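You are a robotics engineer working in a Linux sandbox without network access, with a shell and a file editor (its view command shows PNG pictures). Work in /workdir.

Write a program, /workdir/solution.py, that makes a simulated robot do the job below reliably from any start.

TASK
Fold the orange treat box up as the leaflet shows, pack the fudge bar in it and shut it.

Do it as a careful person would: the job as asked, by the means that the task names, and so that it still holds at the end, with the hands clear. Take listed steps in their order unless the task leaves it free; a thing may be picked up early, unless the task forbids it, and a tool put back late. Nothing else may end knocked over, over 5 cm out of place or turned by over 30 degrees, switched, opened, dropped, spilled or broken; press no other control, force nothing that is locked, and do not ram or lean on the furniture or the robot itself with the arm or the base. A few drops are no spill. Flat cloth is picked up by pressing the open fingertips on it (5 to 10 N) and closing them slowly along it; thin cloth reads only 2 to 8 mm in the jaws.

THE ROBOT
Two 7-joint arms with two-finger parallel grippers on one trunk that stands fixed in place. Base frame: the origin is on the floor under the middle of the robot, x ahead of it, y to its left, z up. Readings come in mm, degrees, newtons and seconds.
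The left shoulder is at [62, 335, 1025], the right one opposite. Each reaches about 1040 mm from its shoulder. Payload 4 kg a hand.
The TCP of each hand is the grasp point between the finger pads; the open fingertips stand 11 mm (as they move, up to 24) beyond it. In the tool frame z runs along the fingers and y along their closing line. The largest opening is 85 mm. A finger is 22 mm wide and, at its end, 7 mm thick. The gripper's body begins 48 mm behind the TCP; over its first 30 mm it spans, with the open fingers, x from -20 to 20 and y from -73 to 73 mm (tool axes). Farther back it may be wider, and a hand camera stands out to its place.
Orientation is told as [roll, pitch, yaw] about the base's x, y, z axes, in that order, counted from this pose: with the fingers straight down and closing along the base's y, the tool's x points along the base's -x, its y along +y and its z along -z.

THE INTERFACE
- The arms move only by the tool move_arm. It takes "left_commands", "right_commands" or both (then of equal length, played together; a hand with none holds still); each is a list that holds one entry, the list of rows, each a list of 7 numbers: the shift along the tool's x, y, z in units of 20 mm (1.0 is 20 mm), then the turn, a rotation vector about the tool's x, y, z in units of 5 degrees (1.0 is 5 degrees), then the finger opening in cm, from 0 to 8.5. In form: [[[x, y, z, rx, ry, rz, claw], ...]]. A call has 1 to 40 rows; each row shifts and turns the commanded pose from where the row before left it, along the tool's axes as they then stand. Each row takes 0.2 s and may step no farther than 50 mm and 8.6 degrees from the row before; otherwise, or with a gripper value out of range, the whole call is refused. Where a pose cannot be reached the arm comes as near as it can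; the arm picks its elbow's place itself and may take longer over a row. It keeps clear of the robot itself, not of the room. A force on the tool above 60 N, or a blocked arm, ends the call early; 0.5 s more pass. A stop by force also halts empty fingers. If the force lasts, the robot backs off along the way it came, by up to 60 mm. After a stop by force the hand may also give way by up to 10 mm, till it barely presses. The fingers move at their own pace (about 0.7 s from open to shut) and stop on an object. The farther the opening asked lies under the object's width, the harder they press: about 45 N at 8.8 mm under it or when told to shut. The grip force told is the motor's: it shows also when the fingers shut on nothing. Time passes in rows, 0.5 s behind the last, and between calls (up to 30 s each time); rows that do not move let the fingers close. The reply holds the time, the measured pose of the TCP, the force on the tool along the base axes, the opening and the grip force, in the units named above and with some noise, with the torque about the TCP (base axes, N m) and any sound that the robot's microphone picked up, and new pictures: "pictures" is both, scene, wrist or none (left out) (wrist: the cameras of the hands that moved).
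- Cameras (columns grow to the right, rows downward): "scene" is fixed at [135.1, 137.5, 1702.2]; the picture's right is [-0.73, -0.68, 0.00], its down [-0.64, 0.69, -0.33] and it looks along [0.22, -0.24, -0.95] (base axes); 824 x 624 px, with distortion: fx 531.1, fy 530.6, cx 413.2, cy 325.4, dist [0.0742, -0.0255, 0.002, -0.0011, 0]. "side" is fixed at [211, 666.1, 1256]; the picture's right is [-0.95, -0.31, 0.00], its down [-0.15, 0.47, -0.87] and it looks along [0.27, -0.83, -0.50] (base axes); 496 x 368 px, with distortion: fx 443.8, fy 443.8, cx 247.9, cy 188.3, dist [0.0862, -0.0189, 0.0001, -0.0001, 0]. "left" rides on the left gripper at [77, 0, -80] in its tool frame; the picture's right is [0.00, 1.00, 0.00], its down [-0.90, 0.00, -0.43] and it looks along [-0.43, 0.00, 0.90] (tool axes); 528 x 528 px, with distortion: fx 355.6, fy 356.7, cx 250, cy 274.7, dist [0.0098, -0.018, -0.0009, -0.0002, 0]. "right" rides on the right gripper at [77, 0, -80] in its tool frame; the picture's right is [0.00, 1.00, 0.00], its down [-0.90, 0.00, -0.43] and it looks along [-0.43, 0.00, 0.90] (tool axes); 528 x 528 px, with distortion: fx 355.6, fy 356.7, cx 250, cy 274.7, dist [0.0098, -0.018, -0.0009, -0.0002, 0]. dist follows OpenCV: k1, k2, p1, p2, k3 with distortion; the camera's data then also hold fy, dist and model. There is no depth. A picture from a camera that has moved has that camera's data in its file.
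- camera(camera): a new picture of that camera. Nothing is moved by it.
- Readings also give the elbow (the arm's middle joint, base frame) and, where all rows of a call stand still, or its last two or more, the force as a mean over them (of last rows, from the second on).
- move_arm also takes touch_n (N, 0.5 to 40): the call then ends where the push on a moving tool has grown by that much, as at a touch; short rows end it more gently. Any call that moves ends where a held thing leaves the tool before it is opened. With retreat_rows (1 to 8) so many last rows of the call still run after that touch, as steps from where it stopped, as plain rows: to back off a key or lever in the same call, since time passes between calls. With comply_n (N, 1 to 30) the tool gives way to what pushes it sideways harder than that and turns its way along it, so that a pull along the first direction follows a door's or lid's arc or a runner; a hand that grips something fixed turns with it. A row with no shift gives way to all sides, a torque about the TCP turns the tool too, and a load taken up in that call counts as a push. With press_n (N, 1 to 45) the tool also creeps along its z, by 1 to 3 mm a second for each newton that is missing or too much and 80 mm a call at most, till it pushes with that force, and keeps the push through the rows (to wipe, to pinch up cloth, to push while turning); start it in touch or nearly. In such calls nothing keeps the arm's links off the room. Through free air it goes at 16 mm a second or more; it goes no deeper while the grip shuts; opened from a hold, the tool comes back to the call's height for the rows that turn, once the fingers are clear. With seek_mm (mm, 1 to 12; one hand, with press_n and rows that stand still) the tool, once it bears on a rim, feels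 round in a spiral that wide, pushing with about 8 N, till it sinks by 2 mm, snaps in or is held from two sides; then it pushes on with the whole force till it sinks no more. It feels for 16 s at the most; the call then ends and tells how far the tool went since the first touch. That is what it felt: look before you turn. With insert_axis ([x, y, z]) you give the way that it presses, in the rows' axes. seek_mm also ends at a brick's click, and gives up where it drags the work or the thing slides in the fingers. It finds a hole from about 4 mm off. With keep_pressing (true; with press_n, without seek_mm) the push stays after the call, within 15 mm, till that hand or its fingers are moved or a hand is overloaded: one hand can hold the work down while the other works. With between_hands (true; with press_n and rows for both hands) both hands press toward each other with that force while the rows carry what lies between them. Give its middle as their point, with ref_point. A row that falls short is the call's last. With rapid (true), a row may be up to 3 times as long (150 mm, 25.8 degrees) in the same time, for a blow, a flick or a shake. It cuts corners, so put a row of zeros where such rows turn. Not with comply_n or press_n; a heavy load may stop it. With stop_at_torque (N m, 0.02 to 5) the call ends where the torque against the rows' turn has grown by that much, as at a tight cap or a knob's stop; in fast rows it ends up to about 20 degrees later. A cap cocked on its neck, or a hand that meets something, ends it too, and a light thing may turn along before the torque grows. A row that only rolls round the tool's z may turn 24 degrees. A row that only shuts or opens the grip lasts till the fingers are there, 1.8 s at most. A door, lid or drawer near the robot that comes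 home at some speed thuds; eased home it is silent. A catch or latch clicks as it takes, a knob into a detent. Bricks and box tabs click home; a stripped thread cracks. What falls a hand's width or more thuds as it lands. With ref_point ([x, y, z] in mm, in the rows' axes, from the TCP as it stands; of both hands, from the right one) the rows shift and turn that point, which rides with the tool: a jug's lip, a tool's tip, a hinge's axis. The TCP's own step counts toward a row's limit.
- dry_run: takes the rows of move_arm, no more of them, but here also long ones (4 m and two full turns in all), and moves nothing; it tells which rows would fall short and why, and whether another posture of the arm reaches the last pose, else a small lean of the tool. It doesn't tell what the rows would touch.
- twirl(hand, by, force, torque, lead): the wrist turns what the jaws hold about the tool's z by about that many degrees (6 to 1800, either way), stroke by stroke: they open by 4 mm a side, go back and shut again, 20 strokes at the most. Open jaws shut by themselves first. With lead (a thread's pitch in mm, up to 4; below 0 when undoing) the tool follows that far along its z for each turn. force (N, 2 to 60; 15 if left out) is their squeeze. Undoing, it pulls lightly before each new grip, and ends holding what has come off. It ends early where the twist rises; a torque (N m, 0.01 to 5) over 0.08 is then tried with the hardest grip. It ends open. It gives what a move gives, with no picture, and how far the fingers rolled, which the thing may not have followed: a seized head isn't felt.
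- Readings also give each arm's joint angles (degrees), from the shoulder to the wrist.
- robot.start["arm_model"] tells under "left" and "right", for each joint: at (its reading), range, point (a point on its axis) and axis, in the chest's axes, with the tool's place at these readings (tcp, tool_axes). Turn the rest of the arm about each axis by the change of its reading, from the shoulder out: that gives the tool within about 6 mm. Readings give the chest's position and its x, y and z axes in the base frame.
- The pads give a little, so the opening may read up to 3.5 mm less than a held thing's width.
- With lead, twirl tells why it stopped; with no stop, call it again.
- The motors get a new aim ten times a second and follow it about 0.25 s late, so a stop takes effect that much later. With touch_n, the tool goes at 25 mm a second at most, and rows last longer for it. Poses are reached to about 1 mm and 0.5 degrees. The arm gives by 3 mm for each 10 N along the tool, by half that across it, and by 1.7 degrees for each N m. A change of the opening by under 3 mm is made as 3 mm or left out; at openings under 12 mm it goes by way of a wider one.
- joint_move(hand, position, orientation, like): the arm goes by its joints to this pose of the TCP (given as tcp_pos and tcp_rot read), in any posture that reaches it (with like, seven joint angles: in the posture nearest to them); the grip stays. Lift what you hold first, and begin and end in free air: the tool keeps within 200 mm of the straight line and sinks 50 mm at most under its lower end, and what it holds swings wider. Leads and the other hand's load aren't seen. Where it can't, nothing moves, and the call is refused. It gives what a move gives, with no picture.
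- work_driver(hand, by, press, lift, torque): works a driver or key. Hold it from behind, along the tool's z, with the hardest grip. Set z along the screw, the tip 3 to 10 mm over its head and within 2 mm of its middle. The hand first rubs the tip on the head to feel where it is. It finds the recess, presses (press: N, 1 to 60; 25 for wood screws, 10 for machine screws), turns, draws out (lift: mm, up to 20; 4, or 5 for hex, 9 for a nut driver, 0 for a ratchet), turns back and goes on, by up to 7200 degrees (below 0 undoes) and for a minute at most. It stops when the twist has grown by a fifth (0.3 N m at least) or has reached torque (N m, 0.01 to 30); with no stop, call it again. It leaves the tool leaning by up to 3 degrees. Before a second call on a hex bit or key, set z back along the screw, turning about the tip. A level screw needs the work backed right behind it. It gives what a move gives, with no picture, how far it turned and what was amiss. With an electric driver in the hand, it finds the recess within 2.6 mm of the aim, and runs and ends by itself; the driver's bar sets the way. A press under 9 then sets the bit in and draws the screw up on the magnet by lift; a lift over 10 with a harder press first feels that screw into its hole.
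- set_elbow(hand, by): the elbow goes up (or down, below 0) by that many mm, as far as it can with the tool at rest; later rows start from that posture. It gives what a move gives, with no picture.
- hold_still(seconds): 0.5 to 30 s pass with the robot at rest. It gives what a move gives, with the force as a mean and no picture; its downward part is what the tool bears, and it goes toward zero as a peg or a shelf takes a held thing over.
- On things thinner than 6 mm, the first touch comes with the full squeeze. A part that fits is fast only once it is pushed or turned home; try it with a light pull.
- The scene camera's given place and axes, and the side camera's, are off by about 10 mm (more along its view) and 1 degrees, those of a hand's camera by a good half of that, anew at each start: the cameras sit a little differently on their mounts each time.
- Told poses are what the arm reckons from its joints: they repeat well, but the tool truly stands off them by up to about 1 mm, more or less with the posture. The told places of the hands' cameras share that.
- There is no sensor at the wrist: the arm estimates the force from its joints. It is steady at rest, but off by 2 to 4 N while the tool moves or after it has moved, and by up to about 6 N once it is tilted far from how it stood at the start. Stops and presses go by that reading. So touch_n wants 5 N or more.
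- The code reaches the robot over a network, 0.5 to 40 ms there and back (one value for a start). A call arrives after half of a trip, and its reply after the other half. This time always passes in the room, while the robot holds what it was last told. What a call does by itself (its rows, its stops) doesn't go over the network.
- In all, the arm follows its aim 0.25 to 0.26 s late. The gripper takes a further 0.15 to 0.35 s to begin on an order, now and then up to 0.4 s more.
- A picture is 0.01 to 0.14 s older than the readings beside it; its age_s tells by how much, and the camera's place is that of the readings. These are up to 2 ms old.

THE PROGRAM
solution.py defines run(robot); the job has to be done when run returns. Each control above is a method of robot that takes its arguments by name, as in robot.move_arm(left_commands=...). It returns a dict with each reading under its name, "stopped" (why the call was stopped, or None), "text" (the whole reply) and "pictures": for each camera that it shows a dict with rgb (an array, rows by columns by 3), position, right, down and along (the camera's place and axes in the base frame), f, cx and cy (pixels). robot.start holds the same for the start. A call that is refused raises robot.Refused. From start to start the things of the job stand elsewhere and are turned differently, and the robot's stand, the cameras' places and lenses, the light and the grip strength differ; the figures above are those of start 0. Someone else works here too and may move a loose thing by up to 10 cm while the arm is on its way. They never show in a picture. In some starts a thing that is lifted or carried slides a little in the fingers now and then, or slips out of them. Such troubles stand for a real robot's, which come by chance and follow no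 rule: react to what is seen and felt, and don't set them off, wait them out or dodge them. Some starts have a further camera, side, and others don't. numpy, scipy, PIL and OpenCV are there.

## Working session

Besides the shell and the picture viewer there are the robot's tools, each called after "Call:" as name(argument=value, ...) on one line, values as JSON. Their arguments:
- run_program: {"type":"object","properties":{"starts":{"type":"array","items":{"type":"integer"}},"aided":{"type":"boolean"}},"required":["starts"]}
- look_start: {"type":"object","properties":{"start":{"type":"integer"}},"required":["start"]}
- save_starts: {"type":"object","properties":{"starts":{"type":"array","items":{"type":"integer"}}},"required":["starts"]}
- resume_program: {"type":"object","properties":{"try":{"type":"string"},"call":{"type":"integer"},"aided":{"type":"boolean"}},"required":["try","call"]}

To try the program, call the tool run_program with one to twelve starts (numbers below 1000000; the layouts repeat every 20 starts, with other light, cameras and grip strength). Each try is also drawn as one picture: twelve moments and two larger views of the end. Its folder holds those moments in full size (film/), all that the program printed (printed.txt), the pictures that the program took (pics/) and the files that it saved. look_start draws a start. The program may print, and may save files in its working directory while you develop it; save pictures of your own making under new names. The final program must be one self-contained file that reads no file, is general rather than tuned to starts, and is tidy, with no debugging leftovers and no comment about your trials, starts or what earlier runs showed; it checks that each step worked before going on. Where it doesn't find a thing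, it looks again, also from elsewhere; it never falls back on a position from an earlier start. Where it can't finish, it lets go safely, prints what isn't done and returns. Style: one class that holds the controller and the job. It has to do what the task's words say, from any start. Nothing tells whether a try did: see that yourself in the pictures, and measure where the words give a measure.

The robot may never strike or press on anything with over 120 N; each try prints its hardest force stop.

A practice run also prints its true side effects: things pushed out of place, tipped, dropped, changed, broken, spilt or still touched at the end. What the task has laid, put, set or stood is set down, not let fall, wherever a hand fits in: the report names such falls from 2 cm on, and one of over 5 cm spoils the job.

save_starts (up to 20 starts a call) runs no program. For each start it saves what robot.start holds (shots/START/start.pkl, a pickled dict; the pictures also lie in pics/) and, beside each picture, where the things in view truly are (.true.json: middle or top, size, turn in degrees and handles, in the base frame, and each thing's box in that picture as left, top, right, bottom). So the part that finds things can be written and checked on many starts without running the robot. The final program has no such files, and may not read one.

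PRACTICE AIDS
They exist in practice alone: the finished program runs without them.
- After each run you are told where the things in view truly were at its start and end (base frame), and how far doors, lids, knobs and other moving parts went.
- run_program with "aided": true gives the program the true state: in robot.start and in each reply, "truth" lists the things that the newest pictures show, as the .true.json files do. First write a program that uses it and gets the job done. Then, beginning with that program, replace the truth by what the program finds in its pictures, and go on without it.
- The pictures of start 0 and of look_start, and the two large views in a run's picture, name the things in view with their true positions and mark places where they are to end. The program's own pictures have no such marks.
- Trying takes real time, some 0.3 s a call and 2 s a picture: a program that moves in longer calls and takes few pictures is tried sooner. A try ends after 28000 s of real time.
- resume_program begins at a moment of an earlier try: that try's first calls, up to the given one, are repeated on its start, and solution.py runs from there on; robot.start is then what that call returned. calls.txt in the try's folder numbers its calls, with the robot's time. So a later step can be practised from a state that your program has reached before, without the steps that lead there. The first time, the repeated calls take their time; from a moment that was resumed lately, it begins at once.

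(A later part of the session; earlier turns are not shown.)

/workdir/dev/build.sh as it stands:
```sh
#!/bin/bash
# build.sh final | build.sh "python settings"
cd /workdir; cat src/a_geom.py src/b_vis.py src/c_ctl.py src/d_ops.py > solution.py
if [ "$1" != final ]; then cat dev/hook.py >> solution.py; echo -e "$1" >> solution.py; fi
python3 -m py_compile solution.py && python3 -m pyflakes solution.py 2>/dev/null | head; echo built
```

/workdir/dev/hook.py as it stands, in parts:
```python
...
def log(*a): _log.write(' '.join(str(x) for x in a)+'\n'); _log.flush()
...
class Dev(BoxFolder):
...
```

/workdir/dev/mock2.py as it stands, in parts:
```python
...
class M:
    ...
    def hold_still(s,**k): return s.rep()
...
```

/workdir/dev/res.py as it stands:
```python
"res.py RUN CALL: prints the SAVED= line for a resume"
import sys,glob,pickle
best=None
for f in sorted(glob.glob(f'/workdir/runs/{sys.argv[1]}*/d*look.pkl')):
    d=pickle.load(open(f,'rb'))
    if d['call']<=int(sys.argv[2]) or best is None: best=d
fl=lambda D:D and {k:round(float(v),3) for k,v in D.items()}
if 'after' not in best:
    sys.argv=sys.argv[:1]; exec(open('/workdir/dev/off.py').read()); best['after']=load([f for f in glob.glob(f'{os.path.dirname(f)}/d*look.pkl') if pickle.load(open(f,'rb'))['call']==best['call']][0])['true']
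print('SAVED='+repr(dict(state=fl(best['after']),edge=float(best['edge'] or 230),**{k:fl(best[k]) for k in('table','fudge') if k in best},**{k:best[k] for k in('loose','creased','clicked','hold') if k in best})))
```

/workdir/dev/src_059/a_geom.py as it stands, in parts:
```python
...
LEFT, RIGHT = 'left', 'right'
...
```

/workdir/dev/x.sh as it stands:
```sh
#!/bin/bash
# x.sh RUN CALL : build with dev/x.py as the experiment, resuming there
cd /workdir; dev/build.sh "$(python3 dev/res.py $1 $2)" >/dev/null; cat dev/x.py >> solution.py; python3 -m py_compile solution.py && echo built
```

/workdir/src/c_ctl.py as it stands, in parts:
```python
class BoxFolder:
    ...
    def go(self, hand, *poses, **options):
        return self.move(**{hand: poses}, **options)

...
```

Call:
run_program(starts=[17,18,19,20,21,22], aided=true)

```text
start 17: the program ran to its end; ended at 920 s after 368 calls; force stops 0; side effects: none; picture: runs/071_start17/film.png
truly, at the start (base frame, mm): orange treat box middle [388.0, -152.0, 741.0], turned -115.0 degrees; fudge bar middle [362.0, 124.0, 751.0], turned -52.0 degrees; orange treat box inside top [392.0, -154.0, 743.0], turned -115.0 degrees; orange treat box right lid wing middle [486.0, -304.0, 741.0], turned to 0.0 degrees (shut 90.0, open 0.0); orange treat box right back ear middle [410.0, -282.0, 741.0], turned to 0.0 degrees (shut 90.0, open 0.0); orange treat box tuck flap middle [590.0, -249.0, 741.0], turned to -0.0 degrees (shut 90.0, open 0.0); orange treat box lid middle [526.0, -218.0, 741.0], turned to -0.0 degrees (shut 90.0, open 0.0); orange treat box left inner wall middle [460.0, 0.0, 741.0], turned to 0.0 degrees (shut 90.0, open 0.0); orange treat box right inner wall middle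 [316.0, -304.0, 741.0], turned to 0.0 degrees (shut 90.0, open 0.0); orange treat box right wall top middle [327.0, -279.0, 741.0], turned to 0.0 degrees (shut 90.0, open 0.0); orange treat box back wall middle [458.0, -185.0, 741.0], turned to -0.0 degrees (shut 90.0, open 0.0); orange treat box right outer wall middle [339.0, -254.0, 741.0], turned to -0.0 degrees (shut 90.0, open 0.0); orange treat box left wall top middle [448.0, -25.0, 741.0], turned to 0.0 degrees (shut 90.0, open 0.0); orange treat box left outer wall middle [437.0, -50.0, 741.0], turned to -0.0 degrees (shut 90.0, open 0.0); orange treat box left front ear middle [366.0, -23.0, 741.0], turned to -0.0 degrees (shut 90.0, open 0.0); orange treat box left back ear middle [502.0, -88.0, 741.0], turned to 0.0 degrees (shut 90.0, open 0.0)
truly, at the end (base frame, mm): orange treat box middle [493.0, 2.0, 741.0], turned -92.0 degrees; fudge bar middle [484.0, 2.0, 754.0], turned -93.0 degrees; orange treat box inside top [497.0, 2.0, 743.0], turned -92.0 degrees; orange treat box back wall middle [545.0, 0.0, 766.0], turned to 91.1 degrees (shut 90.0, open 0.0); orange treat box lid middle [494.0, 2.0, 788.0], turned to 91.5 degrees (shut 90.0, open 0.0); orange treat box left wall top middle [497.0, 87.0, 791.0], turned to 89.9 degrees (shut 90.0, open 0.0); orange treat box left back ear middle [526.0, 86.0, 764.0], turned to 89.4 degrees (shut 90.0, open 0.0); orange treat box left lid wing middle [496.0, 79.0, 771.0], turned to 88.6 degrees (shut 90.0, open 0.0); orange treat box left inner wall middle [496.0, 83.0, 767.0], turned to 89.3 degrees (shut 90.0, open 0.0); orange treat box left outer wall middle [497.0, 90.0, 766.0], turned to 89.4 degrees (shut 90.0, open 0.0); orange treat box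 right wall top middle [489.0, -83.0, 790.0], turned to 92.0 degrees (shut 90.0, open 0.0); orange treat box right back ear middle [519.0, -84.0, 764.0], turned to 89.4 degrees (shut 90.0, open 0.0); orange treat box right lid wing middle [490.0, -76.0, 771.0], turned to 88.6 degrees (shut 90.0, open 0.0); orange treat box right inner wall middle [489.0, -80.0, 766.0], turned to 87.2 degrees (shut 90.0, open 0.0); orange treat box left front ear middle [466.0, 88.0, 765.0], turned to 89.4 degrees (shut 90.0, open 0.0); orange treat box right outer wall middle [489.0, -87.0, 766.0], turned to 89.4 degrees (shut 90.0, open 0.0)
truly, parts that move: orange treat box right lid wing turns from 90 (shut) to 0 (open) degrees: 0 at the start, -0.3 to 94.3 on the way, 88.6 at the end; orange treat box right back ear turns from 90 (shut) to 0 (open) degrees: 0 at the start, -1 to 161.9 on the way, 89.4 at the end; orange treat box tuck flap turns from 90 (shut) to 0 (open) degrees: -0 at the start, -0 to 108.4 on the way, 87.9 at the end; orange treat box lid turns from 90 (shut) to 0 (open) degrees: -0 at the start, -1 to 91.5 on the way, 91.5 at the end; orange treat box left inner wall turns from 90 (shut) to 0 (open) degrees: 0 at the start, 0 to 108.1 on the way, 89.3 at the end; orange treat box right inner wall turns from 90 (shut) to 0 (open) degrees: 0 at the start, 0 to 108.6 on the way, 87.2 at the end; orange treat box right wall top turns from 90 (shut) to 0 (open) degrees: 0 at the start, -3 to 96.8 on the way, 92 at the end; orange treat box back wall turns from 90 (shut) to 0 (open) degrees: -0 at the start, -0 to 135.3 on the way, 91.1 at the end
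The box is folded, packed and shut.

start 18: the program ran to its end; ended at 924 s after 375 calls; force stops 0; side effects: none; picture: runs/071_start18/film.png
truly, at the start (base frame, mm): orange treat box middle [502.0, -103.0, 741.0], turned -156.0 degrees; fudge bar middle [429.0, 62.0, 751.0], turned 164.0 degrees; orange treat box inside top [503.0, -107.0, 743.0], turned -156.0 degrees; orange treat box right lid wing middle [478.0, -282.0, 741.0], turned to 0.0 degrees (shut 90.0, open 0.0); orange treat box right back ear middle [434.0, -216.0, 741.0], turned to 0.0 degrees (shut 90.0, open 0.0); orange treat box lid middle [564.0, -242.0, 741.0], turned to -0.0 degrees (shut 90.0, open 0.0); orange treat box front wall middle [470.0, -33.0, 741.0], turned to 0.0 degrees (shut 90.0, open 0.0); orange treat box tuck flap middle [593.0, -308.0, 741.0], turned to -0.0 degrees (shut 90.0, open 0.0); orange treat box left front ear middle [569.0, 10.0, 741.0], turned to -0.0 degrees (shut 90.0, open 0.0); orange treat box back wall middle [533.0, -173.0, 741.0], turned to -0.0 degrees (shut 90.0, open 0.0); orange treat box right outer wall middle [399.0, -149.0, 741.0], turned to -0.0 degrees (shut 90.0, open 0.0); orange treat box right wall top middle [373.0, -160.0, 741.0], turned to 0.0 degrees (shut 90.0, open 0.0); orange treat box right inner wall middle [348.0, -172.0, 741.0], turned to 0.0 degrees (shut 90.0, open 0.0); orange treat box right front ear middle [373.0, -78.0, 741.0], turned to -0.0 degrees (shut 90.0, open 0.0); orange treat box left lid wing middle [651.0, -205.0, 741.0], turned to 0.0 degrees (shut 90.0, open 0.0); orange treat box left outer wall middle [605.0, -57.0, 741.0], turned to -0.0 degrees (shut 90.0, open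 0.0)
truly, at the end (base frame, mm): orange treat box middle [491.0, 1.0, 741.0], turned -92.0 degrees; fudge bar middle [482.0, 0.0, 754.0], turned 88.0 degrees; orange treat box inside top [495.0, 1.0, 743.0], turned -92.0 degrees; orange treat box back wall middle [543.0, 0.0, 766.0], turned to 91.1 degrees (shut 90.0, open 0.0); orange treat box lid middle [492.0, 1.0, 788.0], turned to 91.5 degrees (shut 90.0, open 0.0); orange treat box left wall top middle [494.0, 87.0, 790.0], turned to 91.3 degrees (shut 90.0, open 0.0); orange treat box left back ear middle [523.0, 86.0, 764.0], turned to 89.4 degrees (shut 90.0, open 0.0); orange treat box left lid wing middle [494.0, 79.0, 771.0], turned to 88.6 degrees (shut 90.0, open 0.0); orange treat box left inner wall middle [494.0, 83.0, 766.0], turned to 87.9 degrees (shut 90.0, open 0.0); orange treat box right wall top middle [489.0, -84.0, 791.0], turned to 89.3 degrees (shut 90.0, open 0.0); orange treat box left outer wall middle [494.0, 90.0, 766.0], turned to 89.4 degrees (shut 90.0, open 0.0); orange treat box right back ear middle [518.0, -85.0, 764.0], turned to 89.4 degrees (shut 90.0, open 0.0); orange treat box right lid wing middle [489.0, -76.0, 771.0], turned to 88.6 degrees (shut 90.0, open 0.0); orange treat box right inner wall middle [489.0, -80.0, 767.0], turned to 89.8 degrees (shut 90.0, open 0.0); orange treat box left front ear middle [464.0, 87.0, 765.0], turned to 89.4 degrees (shut 90.0, open 0.0); orange treat box right outer wall middle [489.0, -87.0, 766.0], turned to 89.4 degrees (shut 90.0, open 0.0)
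truly, parts that move: orange treat box right lid wing turns from 90 (shut) to 0 (open) degrees: 0 at the start, 0 to 95.4 on the way, 88.6 at the end; orange treat box right back ear turns from 90 (shut) to 0 (open) degrees: 0 at the start, -1 to 163.7 on the way, 89.4 at the end; orange treat box lid turns from 90 (shut) to 0 (open) degrees: -0 at the start, -0.8 to 91.5 on the way, 91.5 at the end; orange treat box front wall turns from 90 (shut) to 0 (open) degrees: 0 at the start, 0 to 136.7 on the way, 89.3 at the end; orange treat box tuck flap turns from 90 (shut) to 0 (open) degrees: -0 at the start, -0 to 111.5 on the way, 87.9 at the end; orange treat box left front ear turns from 90 (shut) to 0 (open) degrees: -0 at the start, -3.5 to 172 on the way, 89.4 at the end; orange treat box back wall turns from 90 (shut) to 0 (open) degrees: -0 at the start, -0 to 135.3 on the way, 91.1 at the end; orange treat box right outer wall turns from 90 (shut) to 0 (open) degrees: -0 at the start, -0.1 to 90.6 on the way, 89.4 at the end
The box is folded, packed and shut.

start 19: the program ran to its end; ended at 928 s after 373 calls; force stops 0; side effects: none; picture: runs/071_start19/film.png
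truly, at the start (base frame, mm): orange treat box middle [438.0, -155.0, 741.0], turned -63.0 degrees; fudge bar middle [450.0, 88.0, 751.0], turned 68.0 degrees; orange treat box inside top [442.0, -153.0, 743.0], turned -63.0 degrees; orange treat box left lid wing middle [533.0, -2.0, 741.0], turned to 0.0 degrees (shut 90.0, open 0.0); orange treat box right inner wall middle [514.0, -305.0, 741.0], turned to 0.0 degrees (shut 90.0, open 0.0); orange treat box right wall top middle [502.0, -281.0, 741.0], turned to 0.0 degrees (shut 90.0, open 0.0); orange treat box right front ear middle [419.0, -285.0, 741.0], turned to -0.0 degrees (shut 90.0, open 0.0); orange treat box left back ear middle [457.0, -25.0, 741.0], turned to 0.0 degrees (shut 90.0, open 0.0); orange treat box right outer wall middle [489.0, -256.0, 741.0], turned to -0.0 degrees (shut 90.0, open 0.0); orange treat box tuck flap middle [639.0, -54.0, 741.0], turned to -0.0 degrees (shut 90.0, open 0.0); orange treat box left inner wall middle [363.0, -5.0, 741.0], turned to 0.0 degrees (shut 90.0, open 0.0); orange treat box lid middle [574.0, -87.0, 741.0], turned to -0.0 degrees (shut 90.0, open 0.0); orange treat box left wall top middle [375.0, -29.0, 741.0], turned to 0.0 degrees (shut 90.0, open 0.0); orange treat box right back ear middle [554.0, -217.0, 741.0], turned to 0.0 degrees (shut 90.0, open 0.0); orange treat box left outer wall middle [387.0, -54.0, 741.0], turned to -0.0 degrees (shut 90.0, open 0.0); orange treat box back wall middle [507.0, -120.0, 741.0], turned to -0.0 degrees (shut 90.0, open 0.0)
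truly, at the end (base frame, mm): orange treat box middle [490.0, 2.0, 741.0], turned -89.0 degrees; fudge bar middle [482.0, 1.0, 754.0], turned 91.0 degrees; orange treat box inside top [494.0, 2.0, 743.0], turned -89.0 degrees; orange treat box back wall middle [542.0, 3.0, 766.0], turned to 91.1 degrees (shut 90.0, open 0.0); orange treat box lid middle [491.0, 2.0, 788.0], turned to 91.5 degrees (shut 90.0, open 0.0); orange treat box left wall top middle [489.0, 88.0, 790.0], turned to 92.6 degrees (shut 90.0, open 0.0); orange treat box left back ear middle [519.0, 88.0, 764.0], turned to 89.5 degrees (shut 90.0, open 0.0); orange treat box left lid wing middle [489.0, 80.0, 771.0], turned to 88.6 degrees (shut 90.0, open 0.0); orange treat box left inner wall middle [489.0, 84.0, 766.0], turned to 86.6 degrees (shut 90.0, open 0.0); orange treat box right wall top middle [491.0, -83.0, 791.0], turned to 89.0 degrees (shut 90.0, open 0.0); orange treat box left outer wall middle [489.0, 91.0, 766.0], turned to 89.4 degrees (shut 90.0, open 0.0); orange treat box right back ear middle [520.0, -83.0, 764.0], turned to 89.4 degrees (shut 90.0, open 0.0); orange treat box right lid wing middle [491.0, -75.0, 771.0], turned to 88.6 degrees (shut 90.0, open 0.0); orange treat box right inner wall middle [491.0, -79.0, 767.0], turned to 90.2 degrees (shut 90.0, open 0.0); orange treat box left front ear middle [459.0, 87.0, 765.0], turned to 89.4 degrees (shut 90.0, open 0.0); orange treat box right outer wall middle [491.0, -86.0, 766.0], turned to 89.4 degrees (shut 90.0, open 0.0)
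truly, parts that move: orange treat box left lid wing turns from 90 (shut) to 0 (open) degrees: 0 at the start, 0 to 94.5 on the way, 88.6 at the end; orange treat box right inner wall turns from 90 (shut) to 0 (open) degrees: 0 at the start, 0 to 104.9 on the way, 90.2 at the end; orange treat box right wall top turns from 90 (shut) to 0 (open) degrees: 0 at the start, -3.1 to 93.6 on the way, 89 at the end; orange treat box right front ear turns from 90 (shut) to 0 (open) degrees: -0 at the start, -3.8 to 172 on the way, 89.4 at the end; orange treat box left back ear turns from 90 (shut) to 0 (open) degrees: 0 at the start, -1.3 to 166.4 on the way, 89.5 at the end; orange treat box right outer wall turns from 90 (shut) to 0 (open) degrees: -0 at the start, -0.1 to 90.5 on the way, 89.4 at the end; orange treat box tuck flap turns from 90 (shut) to 0 (open) degrees: -0 at the start, -0 to 108.7 on the way, 87.9 at the end; orange treat box left inner wall turns from 90 (shut) to 0 (open) degrees: 0 at the start, 0 to 107.4 on the way, 86.6 at the end
The box is folded, packed and shut.

start 20: the program ran to its end; ended at 906 s after 372 calls; force stops 0; side effects: none; picture: runs/071_start20/film.png
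truly, at the start (base frame, mm): orange treat box middle [315.0, -154.0, 741.0], turned -102.0 degrees; fudge bar middle [336.0, 173.0, 751.0], turned -146.0 degrees; orange treat box inside top [318.0, -155.0, 743.0], turned -102.0 degrees; orange treat box right lid wing middle [445.0, -279.0, 741.0], turned to 0.0 degrees (shut 90.0, open 0.0); orange treat box left inner wall middle [350.0, 10.0, 741.0], turned to 0.0 degrees (shut 90.0, open 0.0); orange treat box left wall top middle [344.0, -17.0, 741.0], turned to 0.0 degrees (shut 90.0, open 0.0); orange treat box left outer wall middle [339.0, -44.0, 741.0], turned to -0.0 degrees (shut 90.0, open 0.0); orange treat box right back ear middle [366.0, -275.0, 741.0], turned to 0.0 degrees (shut 90.0, open 0.0); orange treat box left back ear middle [411.0, -65.0, 741.0], turned to 0.0 degrees (shut 90.0, open 0.0); orange treat box tuck flap middle [534.0, -202.0, 741.0], turned to -0.0 degrees (shut 90.0, open 0.0); orange treat box left front ear middle [263.0, -33.0, 741.0], turned to -0.0 degrees (shut 90.0, open 0.0); orange treat box lid middle [464.0, -187.0, 741.0], turned to -0.0 degrees (shut 90.0, open 0.0); orange treat box left lid wing middle [485.0, -94.0, 741.0], turned to 0.0 degrees (shut 90.0, open 0.0); orange treat box right inner wall middle [279.0, -319.0, 741.0], turned to 0.0 degrees (shut 90.0, open 0.0); orange treat box right wall top middle [285.0, -292.0, 741.0], turned to 0.0 degrees (shut 90.0, open 0.0); orange treat box right outer wall middle [291.0, -265.0, 741.0], turned to -0.0 degrees (shut 90.0, open 0.0)
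truly, at the end (base frame, mm): orange treat box middle [493.0, 1.0, 741.0], turned -92.0 degrees; fudge bar middle [485.0, -1.0, 754.0], turned 88.0 degrees; orange treat box inside top [497.0, 1.0, 743.0], turned -92.0 degrees; orange treat box back wall middle [545.0, 0.0, 766.0], turned to 91.1 degrees (shut 90.0, open 0.0); orange treat box lid middle [494.0, 1.0, 788.0], turned to 91.5 degrees (shut 90.0, open 0.0); orange treat box left wall top middle [496.0, 86.0, 791.0], turned to 87.0 degrees (shut 90.0, open 0.0); orange treat box left back ear middle [525.0, 85.0, 764.0], turned to 89.4 degrees (shut 90.0, open 0.0); orange treat box left lid wing middle [496.0, 79.0, 771.0], turned to 88.6 degrees (shut 90.0, open 0.0); orange treat box left inner wall middle [496.0, 83.0, 767.0], turned to 92.1 degrees (shut 90.0, open 0.0); orange treat box left outer wall middle [496.0, 90.0, 766.0], turned to 89.4 degrees (shut 90.0, open 0.0); orange treat box right wall top middle [490.0, -84.0, 791.0], turned to 88.0 degrees (shut 90.0, open 0.0); orange treat box right back ear middle [520.0, -85.0, 764.0], turned to 89.4 degrees (shut 90.0, open 0.0); orange treat box right lid wing middle [491.0, -76.0, 771.0], turned to 88.6 degrees (shut 90.0, open 0.0); orange treat box right inner wall middle [490.0, -80.0, 767.0], turned to 91.2 degrees (shut 90.0, open 0.0); orange treat box left front ear middle [466.0, 87.0, 765.0], turned to 89.4 degrees (shut 90.0, open 0.0); orange treat box right outer wall middle [490.0, -87.0, 766.0], turned to 89.4 degrees (shut 90.0, open 0.0)
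truly, parts that move: orange treat box right lid wing turns from 90 (shut) to 0 (open) degrees: 0 at the start, -0.2 to 94.5 on the way, 88.6 at the end; orange treat box left inner wall turns from 90 (shut) to 0 (open) degrees: 0 at the start, 0 to 108.3 on the way, 92.1 at the end; orange treat box left wall top turns from 90 (shut) to 0 (open) degrees: 0 at the start, -3.5 to 88.2 on the way, 87 at the end; orange treat box left outer wall turns from 90 (shut) to 0 (open) degrees: -0 at the start, -0.1 to 90.5 on the way, 89.4 at the end; orange treat box right back ear turns from 90 (shut) to 0 (open) degrees: 0 at the start, -1 to 162.9 on the way, 89.4 at the end; orange treat box left back ear turns from 90 (shut) to 0 (open) degrees: 0 at the start, -1.3 to 159.9 on the way, 89.4 at the end; orange treat box tuck flap turns from 90 (shut) to 0 (open) degrees: -0 at the start, -0 to 108 on the way, 87.9 at the end; orange treat box left front ear turns from 90 (shut) to 0 (open) degrees: -0 at the start, -6.2 to 172 on the way, 89.4 at the end
The box is folded, packed and shut.

start 21: the program ran to its end; ended at 1066 s after 481 calls; force stops 0; side effects: fudge bar broken; picture: runs/071_start21/film.png
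truly, at the start (base frame, mm): orange treat box middle [427.0, -17.0, 741.0], turned -173.0 degrees; fudge bar middle [330.0, 290.0, 751.0], turned 151.0 degrees; orange treat box inside top [427.0, -21.0, 743.0], turned -173.0 degrees; orange treat box back wall middle [436.0, -94.0, 741.0], turned to -0.0 degrees (shut 90.0, open 0.0); orange treat box lid middle [446.0, -168.0, 741.0], turned to -0.0 degrees (shut 90.0, open 0.0); orange treat box left back ear middle [543.0, -79.0, 741.0], turned to 0.0 degrees (shut 90.0, open 0.0); orange treat box left lid wing middle [540.0, -158.0, 741.0], turned to 0.0 degrees (shut 90.0, open 0.0); orange treat box right back ear middle [330.0, -106.0, 741.0], turned to 0.0 degrees (shut 90.0, open 0.0); orange treat box right lid wing middle [352.0, -181.0, 741.0], turned to 0.0 degrees (shut 90.0, open 0.0); orange treat box tuck flap middle [454.0, -240.0, 741.0], turned to -0.0 degrees (shut 90.0, open 0.0); orange treat box left outer wall middle [539.0, -3.0, 741.0], turned to -0.0 degrees (shut 90.0, open 0.0); orange treat box right outer wall middle [315.0, -31.0, 741.0], turned to -0.0 degrees (shut 90.0, open 0.0); orange treat box left wall top middle [567.0, 0.0, 741.0], turned to 0.0 degrees (shut 90.0, open 0.0); orange treat box front wall middle [417.0, 59.0, 741.0], turned to 0.0 degrees (shut 90.0, open 0.0); orange treat box right wall top middle [287.0, -35.0, 741.0], turned to -0.0 degrees (shut 90.0, open 0.0); orange treat box left inner wall middle [594.0, 4.0, 741.0], turned to 0.0 degrees (shut 90.0, open 0.0)
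truly, at the end (base frame, mm): orange treat box middle [493.0, 0.0, 741.0], turned -91.0 degrees; fudge bar middle [484.0, 0.0, 754.0], turned 90.0 degrees; orange treat box inside top [497.0, 0.0, 743.0], turned -91.0 degrees; orange treat box back wall middle [545.0, 0.0, 766.0], turned to 91.1 degrees (shut 90.0, open 0.0); orange treat box lid middle [493.0, 0.0, 788.0], turned to 91.5 degrees (shut 90.0, open 0.0); orange treat box left wall top middle [494.0, 85.0, 791.0], turned to 90.3 degrees (shut 90.0, open 0.0); orange treat box left back ear middle [523.0, 85.0, 764.0], turned to 89.4 degrees (shut 90.0, open 0.0); orange treat box left lid wing middle [494.0, 78.0, 771.0], turned to 88.6 degrees (shut 90.0, open 0.0); orange treat box left inner wall middle [494.0, 82.0, 766.0], turned to 88.9 degrees (shut 90.0, open 0.0); orange treat box left outer wall middle [494.0, 89.0, 766.0], turned to 89.4 degrees (shut 90.0, open 0.0); orange treat box right wall top middle [492.0, -85.0, 791.0], turned to 90.1 degrees (shut 90.0, open 0.0); orange treat box right back ear middle [521.0, -85.0, 764.0], turned to 89.4 degrees (shut 90.0, open 0.0); orange treat box right lid wing middle [492.0, -77.0, 771.0], turned to 88.6 degrees (shut 90.0, open 0.0); orange treat box right inner wall middle [492.0, -81.0, 766.0], turned to 89.1 degrees (shut 90.0, open 0.0); orange treat box left front ear middle [464.0, 86.0, 765.0], turned to 89.4 degrees (shut 90.0, open 0.0); orange treat box right outer wall middle [492.0, -88.0, 766.0], turned to 89.4 degrees (shut 90.0, open 0.0)
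truly, parts that move: orange treat box back wall turns from 90 (shut) to 0 (open) degrees: -0 at the start, -0 to 135.2 on the way, 91.1 at the end; orange treat box lid turns from 90 (shut) to 0 (open) degrees: -0 at the start, -0.9 to 91.5 on the way, 91.5 at the end; orange treat box left back ear turns from 90 (shut) to 0 (open) degrees: 0 at the start, -1.2 to 167.9 on the way, 89.4 at the end; orange treat box left lid wing turns from 90 (shut) to 0 (open) degrees: 0 at the start, -0.5 to 94.5 on the way, 88.6 at the end; orange treat box right back ear turns from 90 (shut) to 0 (open) degrees: 0 at the start, -1 to 162.8 on the way, 89.4 at the end; orange treat box right lid wing turns from 90 (shut) to 0 (open) degrees: 0 at the start, 0 to 95.1 on the way, 88.6 at the end; orange treat box tuck flap turns from 90 (shut) to 0 (open) degrees: -0 at the start, -0 to 112.6 on the way, 87.9 at the end; orange treat box left outer wall turns from 90 (shut) to 0 (open) degrees: -0 at the start, -0.1 to 90.6 on the way, 89.4 at the end
While packing the fudge bar: the fingers do not find the fudge bar.
The box is folded, packed and shut.

start 22: the program ran to its end; ended at 925 s after 375 calls; force stops 0; side effects: none; picture: runs/071_start22/film.png
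truly, at the start (base frame, mm): orange treat box middle [418.0, -176.0, 741.0], turned -68.0 degrees; fudge bar middle [420.0, 129.0, 751.0], turned -156.0 degrees; orange treat box inside top [422.0, -175.0, 743.0], turned -68.0 degrees; orange treat box right outer wall middle [461.0, -281.0, 741.0], turned to -0.0 degrees (shut 90.0, open 0.0); orange treat box right wall top middle [471.0, -307.0, 741.0], turned to 0.0 degrees (shut 90.0, open 0.0); orange treat box right inner wall middle [482.0, -332.0, 741.0], turned to 0.0 degrees (shut 90.0, open 0.0); orange treat box right front ear middle [389.0, -305.0, 741.0], turned to -0.0 degrees (shut 90.0, open 0.0); orange treat box right back ear middle [529.0, -247.0, 741.0], turned to 0.0 degrees (shut 90.0, open 0.0); orange treat box left back ear middle [447.0, -48.0, 741.0], turned to 0.0 degrees (shut 90.0, open 0.0); orange treat box left lid wing middle [524.0, -31.0, 741.0], turned to 0.0 degrees (shut 90.0, open 0.0); orange treat box left inner wall middle [354.0, -21.0, 741.0], turned to 0.0 degrees (shut 90.0, open 0.0); orange treat box front wall middle [347.0, -205.0, 741.0], turned to 0.0 degrees (shut 90.0, open 0.0); orange treat box back wall middle [489.0, -147.0, 741.0], turned to -0.0 degrees (shut 90.0, open 0.0); orange treat box left wall top middle [365.0, -46.0, 741.0], turned to 0.0 degrees (shut 90.0, open 0.0); orange treat box right lid wing middle [596.0, -206.0, 741.0], turned to 0.0 degrees (shut 90.0, open 0.0); orange treat box left outer wall middle [375.0, -72.0, 741.0], turned to -0.0 degrees (shut 90.0, open 0.0)
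truly, at the end (base frame, mm): orange treat box middle [491.0, 2.0, 741.0], turned -90.0 degrees; fudge bar middle [481.0, 2.0, 754.0], turned 90.0 degrees; orange treat box inside top [495.0, 2.0, 743.0], turned -90.0 degrees; orange treat box back wall middle [543.0, 3.0, 766.0], turned to 91.1 degrees (shut 90.0, open 0.0); orange treat box lid middle [491.0, 2.0, 788.0], turned to 91.5 degrees (shut 90.0, open 0.0); orange treat box left wall top middle [491.0, 88.0, 791.0], turned to 87.9 degrees (shut 90.0, open 0.0); orange treat box left back ear middle [520.0, 88.0, 764.0], turned to 89.4 degrees (shut 90.0, open 0.0); orange treat box left lid wing middle [491.0, 80.0, 771.0], turned to 88.6 degrees (shut 90.0, open 0.0); orange treat box left inner wall middle [491.0, 84.0, 767.0], turned to 91.3 degrees (shut 90.0, open 0.0); orange treat box left outer wall middle [491.0, 91.0, 766.0], turned to 89.4 degrees (shut 90.0, open 0.0); orange treat box right wall top middle [491.0, -83.0, 791.0], turned to 90.5 degrees (shut 90.0, open 0.0); orange treat box right back ear middle [520.0, -83.0, 764.0], turned to 89.4 degrees (shut 90.0, open 0.0); orange treat box right lid wing middle [491.0, -75.0, 771.0], turned to 88.6 degrees (shut 90.0, open 0.0); orange treat box right inner wall middle [491.0, -79.0, 766.0], turned to 88.7 degrees (shut 90.0, open 0.0); orange treat box left front ear middle [461.0, 88.0, 765.0], turned to 89.4 degrees (shut 90.0, open 0.0); orange treat box right outer wall middle [491.0, -86.0, 766.0], turned to 89.4 degrees (shut 90.0, open 0.0)
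truly, parts that move: orange treat box right outer wall turns from 90 (shut) to 0 (open) degrees: -0 at the start, -0 to 91.4 on the way, 89.4 at the end; orange treat box right wall top turns from 90 (shut) to 0 (open) degrees: 0 at the start, -2.9 to 93.7 on the way, 90.5 at the end; orange treat box right inner wall turns from 90 (shut) to 0 (open) degrees: 0 at the start, 0 to 109.7 on the way, 88.7 at the end; orange treat box right front ear turns from 90 (shut) to 0 (open) degrees: -0 at the start, -3.9 to 172 on the way, 89.4 at the end; orange treat box right back ear turns from 90 (shut) to 0 (open) degrees: 0 at the start, -1 to 160.9 on the way, 89.4 at the end; orange treat box left back ear turns from 90 (shut) to 0 (open) degrees: 0 at the start, -1.2 to 159 on the way, 89.4 at the end; orange treat box left lid wing turns from 90 (shut) to 0 (open) degrees: 0 at the start, -0.5 to 94.5 on the way, 88.6 at the end; orange treat box left inner wall turns from 90 (shut) to 0 (open) degrees: 0 at the start, 0 to 108.2 on the way, 91.3 at the end
The box is folded, packed and shut.
```

```bash
cd /workdir && dev/L 'fudge|PRINT|close_gently|let_go|follow' 071_start21 170 | tr '\n' '~' | sed 's/ close_gently:5 L//g; s/ | ~\./,/g' | tr '~' '\n'; for s in 17 18 19 20 22; do grep -E 'close_gently|lock_side:2[26].*click' runs/071_start$s/log.txt | sed -E 's/^\. [0-9]+ close_gently:5 L//; s/^\. [0-9]+ (lock_side:2[26]).*/\1/' | tr '\n' ' '; echo; done
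```

```text
/workdir/runs/071_start21
 fudge true [330.0, 290.0, 751.0] 151.0 t 0 err [ 1. 1. -1.6 1. ] 4
LOOK 20 t38 [finding the box and the fudge bar] TRUE 427 -17 -173 t0 ERR [ 1.8 1.2 -0. ] q0.00
. 0 follow [ 0.7 0. -0.2 0.3]
. 0 follow [ 2.3 -1. -0.2 0. ]
. 0 follow [ 1.3 -0.3 -0.2 0.7]
. 0 follow [ 0.3 -0.7 -0.2 1. ]
. 300 w45/2, 304 w45/1, 333 w42/2, 337 w43/1, 341 w42/2 | 
PRINT While packing the fudge bar: the fingers do not find the fudge bar.
LOOK 350 t813 [packing the fudge bar] TRUE 491 -1 -90 t0 ERR [ 0.5 -0.1 -0.2] q0.97
 fudge true [330.0, 289.0, 751.0] 152.0 t 0 err [ 0. 3. -0.2 -6. ] 2
. 0 follow [ 0. -1. -0.2 -2. ]
. 0 follow [ 0. -1.3 -0.2 -1. ]
. 0 follow [ 1. 0. -0.2 -0.7]
. 0 follow [ 0. -2. -0.2 1. ]
. 408 w42/2, 412 w42/3, 416 pick_fudge:22 L w42/3, 417 pack_fudge:12 L w42/3, 419 pack_fudge:14 L w42/3 | 
LOOK 426 t924 [packing the fudge bar] TRUE 491 -1 -90 t0 ERR [ 0.5 0.2 -0.2] q0.97
 fudge true [484.0, -1.0, 754.0] 90.0 t 0 err [ 0. -1.3 -3.2 0.7] 2
PRINT The box is folded, packed and shut.
 w47/2  |  lock_side:22 lock_side:22  w47/2  |  
 w47/2  |  lock_side:22 lock_side:26  w47/2  |    |   w47/2  |  
 w46/5  |  lock_side:22 lock_side:22  w47/2  |   w46/5  |  
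 w46/5  |  lock_side:22 lock_side:22   |   w47/2  |  
 w48/1  |   w47/2  |  lock_side:22 lock_side:22   |   w47/2  |  
```

```bash
cd /workdir && grep -E 'pick_fudge|close_gently' runs/071_start21/log.txt | head -12; cat > dev/x.py <<'EOF'
def work(s):
    p=s.aim[LEFT].copy()
    def g(o,z=0): return np.r_[p[:2],p[2]+z,p[3:6],o]
    def rd(o,z=0):
        f=[]
        for k in range(3): s.go(LEFT,g(o,z)); f.append(s.reply['left_grasp_force'])
        return f"{s.reply['left_width']:.1f}/{np.mean(f):.1f}"
    def tr(): t=s.spy.seen.get('fudge bar',{}); return t.get('centre')[2],t.get('tilt')
    for hold in (48.4,48.0,47.6,47.3,47.3,47.0,47.3,46.8,47.3,46.7,47.3,46.6,47.3,46.4,47.3,46.2,46.0):
        s.go(LEFT,*[g(hold+4)]*3); s.go(LEFT,*[g(hold)]*3); a=rd(hold)
        s.go(LEFT,g(hold,8),step=4); b=rd(hold,8); t=tr()
        s.go(LEFT,g(hold),step=4); log('G',hold,a,'lift',b,t)
    s.go(LEFT,*[g(66)]*3)
Dev.work=work
EOF
n=$(grep -E 'pick_fudge:20' runs/071_start21/log.txt | head -1 | cut -d' ' -f2); echo $n; dev/x.sh 071_start21 $n
```

```text
. 261 pick_fudge:13 L  | 
. 262 pick_fudge:15 L  | 
. 264 pick_fudge:15 L  | 
. 266 pick_fudge:15 L  | 
. 268 pick_fudge:17 L  | 
. 270 pick_fudge:20 L  | 
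. 272 close_gently:5 L R  | 
. 272 close_gently:5 L  | 
. 276 close_gently:5 L  | 
. 280 close_gently:5 L  | 
. 284 close_gently:5 L  | 
. 288 close_gently:5 L  | 
270
built
```

Call:
resume_program(try="071_start21", call=270, aided=true)

```text
start 21: the program ran to its end; ended at 856 s after 171 calls; force stops 0; side effects: none; picture: runs/072_start21/film.png
truly, at the start (base frame, mm): orange treat box middle [427.0, -17.0, 741.0], turned -173.0 degrees; fudge bar middle [330.0, 290.0, 751.0], turned 151.0 degrees; orange treat box inside top [427.0, -21.0, 743.0], turned -173.0 degrees; orange treat box back wall middle [436.0, -94.0, 741.0], turned to -0.0 degrees (shut 90.0, open 0.0); orange treat box lid middle [446.0, -168.0, 741.0], turned to -0.0 degrees (shut 90.0, open 0.0); orange treat box left back ear middle [543.0, -79.0, 741.0], turned to 0.0 degrees (shut 90.0, open 0.0); orange treat box left lid wing middle [540.0, -158.0, 741.0], turned to 0.0 degrees (shut 90.0, open 0.0); orange treat box right back ear middle [330.0, -106.0, 741.0], turned to 0.0 degrees (shut 90.0, open 0.0); orange treat box right lid wing middle [352.0, -181.0, 741.0], turned to 0.0 degrees (shut 90.0, open 0.0); orange treat box tuck flap middle [454.0, -240.0, 741.0], turned to -0.0 degrees (shut 90.0, open 0.0); orange treat box left outer wall middle [539.0, -3.0, 741.0], turned to -0.0 degrees (shut 90.0, open 0.0); orange treat box right outer wall middle [315.0, -31.0, 741.0], turned to -0.0 degrees (shut 90.0, open 0.0); orange treat box left wall top middle [567.0, 0.0, 741.0], turned to 0.0 degrees (shut 90.0, open 0.0); orange treat box front wall middle [417.0, 59.0, 741.0], turned to 0.0 degrees (shut 90.0, open 0.0); orange treat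 box right wall top middle [287.0, -35.0, 741.0], turned to -0.0 degrees (shut 90.0, open 0.0); orange treat box left inner wall middle [594.0, 4.0, 741.0], turned to 0.0 degrees (shut 90.0, open 0.0)
truly, at the end (base frame, mm): orange treat box middle [491.0, -1.0, 741.0], turned -90.0 degrees; fudge bar middle [331.0, 289.0, 751.0], turned 152.0 degrees; orange treat box inside top [495.0, -1.0, 743.0], turned -90.0 degrees; orange treat box left front ear middle [461.0, 84.0, 765.0], turned to 89.4 degrees (shut 90.0, open 0.0); orange treat box left outer wall middle [491.0, 88.0, 766.0], turned to 89.4 degrees (shut 90.0, open 0.0); orange treat box left wall top middle [491.0, 85.0, 791.0], turned to 90.3 degrees (shut 90.0, open 0.0); orange treat box left inner wall middle [491.0, 81.0, 766.0], turned to 88.9 degrees (shut 90.0, open 0.0); orange treat box right lid wing middle [545.0, -95.0, 843.0], turned to 0.1 degrees (shut 90.0, open 0.0); orange treat box left back ear middle [521.0, 84.0, 765.0], turned to 89.4 degrees (shut 90.0, open 0.0); orange treat box right wall top middle [490.0, -86.0, 791.0], turned to 90.1 degrees (shut 90.0, open 0.0); orange treat box left lid wing middle [545.0, 94.0, 843.0], turned to -0.5 degrees (shut 90.0, open 0.0); orange treat box tuck flap middle [546.0, -1.0, 913.0], turned to 1.3 degrees (shut 90.0, open 0.0); orange treat box right front ear middle [460.0, -86.0, 765.0], turned to 89.4 degrees (shut 90.0, open 0.0); orange treat box front wall middle [438.0, -1.0, 766.0], turned to 89.4 degrees (shut 90.0, open 0.0); orange treat box right outer wall middle [490.0, -89.0, 766.0], turned to 89.4 degrees (shut 90.0, open 0.0); orange treat box right inner wall middle [490.0, -82.0, 766.0], turned to 89.1 degrees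 (shut 90.0, open 0.0)
truly, parts that move: orange treat box back wall turns from 90 (shut) to 0 (open) degrees: -0 at the start, -0 to 135.2 on the way, 88.4 at the end; orange treat box lid turns from 90 (shut) to 0 (open) degrees: -0 at the start, -0.9 to 11.2 on the way, -0.7 at the end; orange treat box left back ear turns from 90 (shut) to 0 (open) degrees: 0 at the start, -1.2 to 167.9 on the way, 89.4 at the end; orange treat box left lid wing turns from 90 (shut) to 0 (open) degrees: 0 at the start, -0.5 to 0.1 on the way, -0.5 at the end; orange treat box right back ear turns from 90 (shut) to 0 (open) degrees: 0 at the start, -1 to 162.8 on the way, 89.4 at the end; orange treat box right lid wing turns from 90 (shut) to 0 (open) degrees: 0 at the start, 0 to 0.2 on the way, 0.1 at the end; orange treat box tuck flap turns from 90 (shut) to 0 (open) degrees: -0 at the start, -0 to 2.8 on the way, 1.3 at the end; orange treat box left outer wall turns from 90 (shut) to 0 (open) degrees: -0 at the start, -0.1 to 90.6 on the way, 89.4 at the end
The box is folded, packed and shut.
```

```bash
cd /workdir && dev/L '^G|held' '' 400; sed -n 269,277p runs/071_start21/calls.txt
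```

```text
/workdir/runs/072_start21
G 48.4 48.9/0.1 lift 48.9/0.0 (751.0, 0)
G 48.0 48.1/0.4 lift 48.1/0.1 (751.0, 0)
G 47.6 48.1/0.1 lift 48.1/0.3 (751.0, 0)
G 47.3 47.6/1.4 lift 47.3/1.1 (759.0, 0)
G 47.3 47.6/1.0 lift 47.6/0.9 (751.0, 0)
G 47.0 48.1/0.9 lift 48.1/0.6 (751.0, 0)
G 47.3 48.1/0.3 lift 48.1/0.5 (751.0, 0)
G 46.8 47.3/1.3 lift 47.3/1.2 (759.0, 0)
G 47.3 47.6/0.9 lift 47.6/0.6 (751.0, 0)
G 46.7 47.3/2.3 lift 47.3/1.4 (759.0, 0)
G 47.3 47.6/1.1 lift 47.6/1.1 (759.0, 0)
G 46.6 47.3/2.3 lift 47.3/2.1 (759.0, 0)
G 47.3 47.3/1.5 lift 47.3/1.3 (759.0, 0)
G 46.4 47.3/2.3 lift 46.8/2.2 (759.0, 0)
G 47.3 47.3/1.5 lift 47.3/1.3 (759.0, 0)
G 46.2 47.3/2.4 lift 46.8/2.3 (759.0, 0)
G 46.0 46.8/3.0 lift 46.8/3.1 (759.0, 0)
269 703.6 s camera
270 705.0 s move_arm
271 707.2 s move_arm
272 708.0 s move_arm
273 709.1 s hold_still
274 710.1 s hold_still
275 711.2 s hold_still
276 713.5 s move_arm
277 714.5 s hold_still
```

```bash
cd /workdir && cat > dev/x.py <<'EOF'
def work(s):
    p=s.aim[LEFT].copy()
    def g(o,z=40): return np.r_[p[:2],p[2]+z,p[3:6],o]
    s.go(LEFT,g(56))
    def e(o): return f"{s.reply['left_width']-o:+.1f}"
    H=np.arange(48,45.95,-0.1)
    for rep in range(2):
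        A=[];B=[]
        for h in H:
            s.go(LEFT,*[g(h+4)]*3); B.append(e(h+4)); s.go(LEFT,*[g(h)]*3); A.append(e(h))
        log('G two calls',*A); log('G   opened ',*B)
    A=[]
    for h in H: s.go(LEFT,*[g(h+4)]*3,*[g(h)]*4); A.append(e(h))
    log('G one call ',*A)
    A=[]
    for h in H: s.go(LEFT,*[g(56)]*3); s.go(LEFT,*[g(h+4)]*3,*[g(h)]*4); A.append(e(h))
    log('G 56,+4    ',*A)
    A=[]
    for h in H: s.go(LEFT,*[g(56)]*3); s.go(LEFT,*[g(h)]*4); A.append(e(h))
    log('G 56       ',*A)
    A=[]
    for k in range(20): s.go(LEFT,*[g(51)]*3); s.go(LEFT,*[g(47)]*4); A.append(e(47))
    log('G 51-47    ',*A)
Dev.work=work
EOF
dev/x.sh 071_start21 270
```

```text
built
```

Call:
resume_program(try="071_start21", call=270)

```text
start 21: the program ran to its end; ended at 1040 s after 230 calls; force stops 0; side effects: none; picture: runs/073_start21/film.png
truly, at the start (base frame, mm): orange treat box middle [427.0, -17.0, 741.0], turned -173.0 degrees; fudge bar middle [330.0, 290.0, 751.0], turned 151.0 degrees; orange treat box inside top [427.0, -21.0, 743.0], turned -173.0 degrees; orange treat box back wall middle [436.0, -94.0, 741.0], turned to -0.0 degrees (shut 90.0, open 0.0); orange treat box lid middle [446.0, -168.0, 741.0], turned to -0.0 degrees (shut 90.0, open 0.0); orange treat box left back ear middle [543.0, -79.0, 741.0], turned to 0.0 degrees (shut 90.0, open 0.0); orange treat box left lid wing middle [540.0, -158.0, 741.0], turned to 0.0 degrees (shut 90.0, open 0.0); orange treat box right back ear middle [330.0, -106.0, 741.0], turned to 0.0 degrees (shut 90.0, open 0.0); orange treat box right lid wing middle [352.0, -181.0, 741.0], turned to 0.0 degrees (shut 90.0, open 0.0); orange treat box tuck flap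 middle [454.0, -240.0, 741.0], turned to -0.0 degrees (shut 90.0, open 0.0); orange treat box left outer wall middle [539.0, -3.0, 741.0], turned to -0.0 degrees (shut 90.0, open 0.0); orange treat box right outer wall middle [315.0, -31.0, 741.0], turned to -0.0 degrees (shut 90.0, open 0.0); orange treat box left wall top middle [567.0, 0.0, 741.0], turned to 0.0 degrees (shut 90.0, open 0.0); orange treat box front wall middle [417.0, 59.0, 741.0], turned to 0.0 degrees (shut 90.0, open 0.0); orange treat box right wall top middle [287.0, -35.0, 741.0], turned to -0.0 degrees (shut 90.0, open 0.0); orange treat box left inner wall middle [594.0, 4.0, 741.0], turned to 0.0 degrees (shut 90.0, open 0.0)
truly, at the end (base frame, mm): orange treat box middle [491.0, -1.0, 741.0], turned -90.0 degrees; fudge bar middle [330.0, 290.0, 751.0], turned 151.0 degrees; orange treat box inside top [495.0, -1.0, 743.0], turned -90.0 degrees; orange treat box left front ear middle [461.0, 84.0, 765.0], turned to 89.4 degrees (shut 90.0, open 0.0); orange treat box left wall top middle [491.0, 85.0, 791.0], turned to 90.3 degrees (shut 90.0, open 0.0); orange treat box left outer wall middle [491.0, 88.0, 766.0], turned to 89.4 degrees (shut 90.0, open 0.0); orange treat box left inner wall middle [491.0, 81.0, 766.0], turned to 88.9 degrees (shut 90.0, open 0.0); orange treat box right lid wing middle [545.0, -95.0, 843.0], turned to 0.1 degrees (shut 90.0, open 0.0); orange treat box left back ear middle [521.0, 84.0, 765.0], turned to 89.4 degrees (shut 90.0, open 0.0); orange treat box right wall top middle [490.0, -86.0, 791.0], turned to 90.1 degrees (shut 90.0, open 0.0); orange treat box left lid wing middle [545.0, 94.0, 843.0], turned to -0.5 degrees (shut 90.0, open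 0.0); orange treat box tuck flap middle [546.0, -1.0, 913.0], turned to 1.3 degrees (shut 90.0, open 0.0); orange treat box right outer wall middle [490.0, -89.0, 766.0], turned to 89.4 degrees (shut 90.0, open 0.0); orange treat box front wall middle [438.0, -1.0, 766.0], turned to 89.4 degrees (shut 90.0, open 0.0); orange treat box right inner wall middle [490.0, -82.0, 766.0], turned to 89.1 degrees (shut 90.0, open 0.0); orange treat box lid middle [545.0, -1.0, 841.0], turned to -0.7 degrees (shut 90.0, open 0.0)
truly, parts that move: orange treat box back wall turns from 90 (shut) to 0 (open) degrees: -0 at the start, -0 to -0 on the way, -0 at the end; orange treat box lid turns from 90 (shut) to 0 (open) degrees: -0 at the start, -0.7 to -0 on the way, -0.7 at the end; orange treat box left back ear turns from 90 (shut) to 0 (open) degrees: 0 at the start, 0 to 89.4 on the way, 89.4 at the end; orange treat box left lid wing turns from 90 (shut) to 0 (open) degrees: 0 at the start, -0.5 to 0 on the way, -0.5 at the end; orange treat box right back ear turns from 90 (shut) to 0 (open) degrees: 0 at the start, 0 to 0 on the way, 0 at the end; orange treat box right lid wing turns from 90 (shut) to 0 (open) degrees: 0 at the start, 0 to 0.1 on the way, 0.1 at the end; orange treat box tuck flap turns from 90 (shut) to 0 (open) degrees: -0 at the start, -0 to 1.3 on the way, 1.3 at the end; orange treat box left outer wall turns from 90 (shut) to 0 (open) degrees: -0 at the start, -0 to 89.4 on the way, 89.4 at the end
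The box is folded, packed and shut.
```

```bash
cd /workdir && dev/L '^G|held' '' 400
```

```text
/workdir/runs/073_start21
G two calls +0.1 +0.2 +0.3 +0.4 +0.5 +0.6 +0.7 -0.5 -0.4 -0.3 -0.2 -0.1 +0.0 +0.1 +0.2 +0.3 +0.4 -0.3 -0.2 -0.1 +0.0
G opened +0.0 +0.1 +0.2 +0.3 +0.4 +0.5 +0.6 +0.7 -0.5 -0.4 -0.3 -0.2 -0.1 +0.0 +0.1 +0.2 +0.3 +0.4 -0.3 -0.2 -0.1
G two calls +0.1 +0.2 +0.3 +0.4 +0.5 +0.6 +0.7 -0.5 -0.4 -0.3 -0.2 -0.1 +0.0 +0.1 +0.2 +0.3 +0.4 +0.5 -0.2 -0.1 +0.0
G opened +0.0 +0.1 +0.2 +0.3 +0.4 +0.5 +0.6 +0.7 -0.5 -0.4 -0.3 -0.2 -0.1 +0.0 +0.1 +0.2 +0.3 +0.4 -0.3 -0.2 -0.1
G one call +0.1 +0.2 +0.3 +0.4 +0.5 +0.6 +0.7 -0.5 -0.4 -0.3 -0.2 -0.1 +0.0 +0.1 +0.2 +0.3 +0.4 +0.5 -0.2 -0.1 +0.0
G 56,+4 +0.1 +0.2 +0.3 +0.4 +0.5 +0.6 +0.7 +0.8 -0.4 -0.3 -0.2 -0.1 +0.0 +0.1 +0.2 +0.8 +0.9 -0.3 -0.2 -0.1 +0.0
G 56 +0.1 +0.2 +0.3 +0.4 +0.5 +0.6 +0.7 +0.0 +0.1 +0.2 +0.3 +0.4 +0.0 +0.1 +0.2 +0.3 +0.4 -0.3 -0.2 -0.1 +0.0
G 51-47 -0.2 -0.2 -0.2 -0.2 -0.2 -0.2 -0.2 -0.2 -0.2 -0.2 -0.2 -0.2 -0.2 -0.2 -0.2 -0.2 -0.2 -0.2 -0.2 -0.2
```

```bash
cd /workdir && cat > dev/x.py <<'EOF'
def work(s):
    p=s.aim[LEFT].copy(); rng=np.random.default_rng(1); q=p.copy()
    def g(o): return np.r_[q[:6],o]
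    def rd(n=3): return np.mean([s.reply['left_grasp_force']]+[s.robot.hold_still(seconds=0.5)['left_grasp_force'] for _ in range(n-1)])
    def reset():
        s.go(LEFT,*[g(56)]*2); q[:]=p+rng.normal(size=7)*(0.7,0.7,0,0,0,0.7,0); s.go(LEFT,*[g(56)]*12)
    for name,seq,n in (('47.1',[47.1],12),('47.1 46.8 46.5',[47.1,46.8,46.5],20),('46.9',[46.9],12),('47.1 46.5',[47.1,46.5],12),('46.7',[46.7],12)):
        A=[]
        for k in range(n):
            reset(); a=[]
            for h in seq:
                s.go(LEFT,g(h+3.4),*[g(h)]*3); a.append(rd(2 if h==seq[-1] else 1))
            A.append('/'.join(f'{x:.1f}' for x in a))
        log('G',name,':',*A)
    reset()
Dev.work=work
EOF
dev/x.sh 071_start21 270
```

```text
built
```

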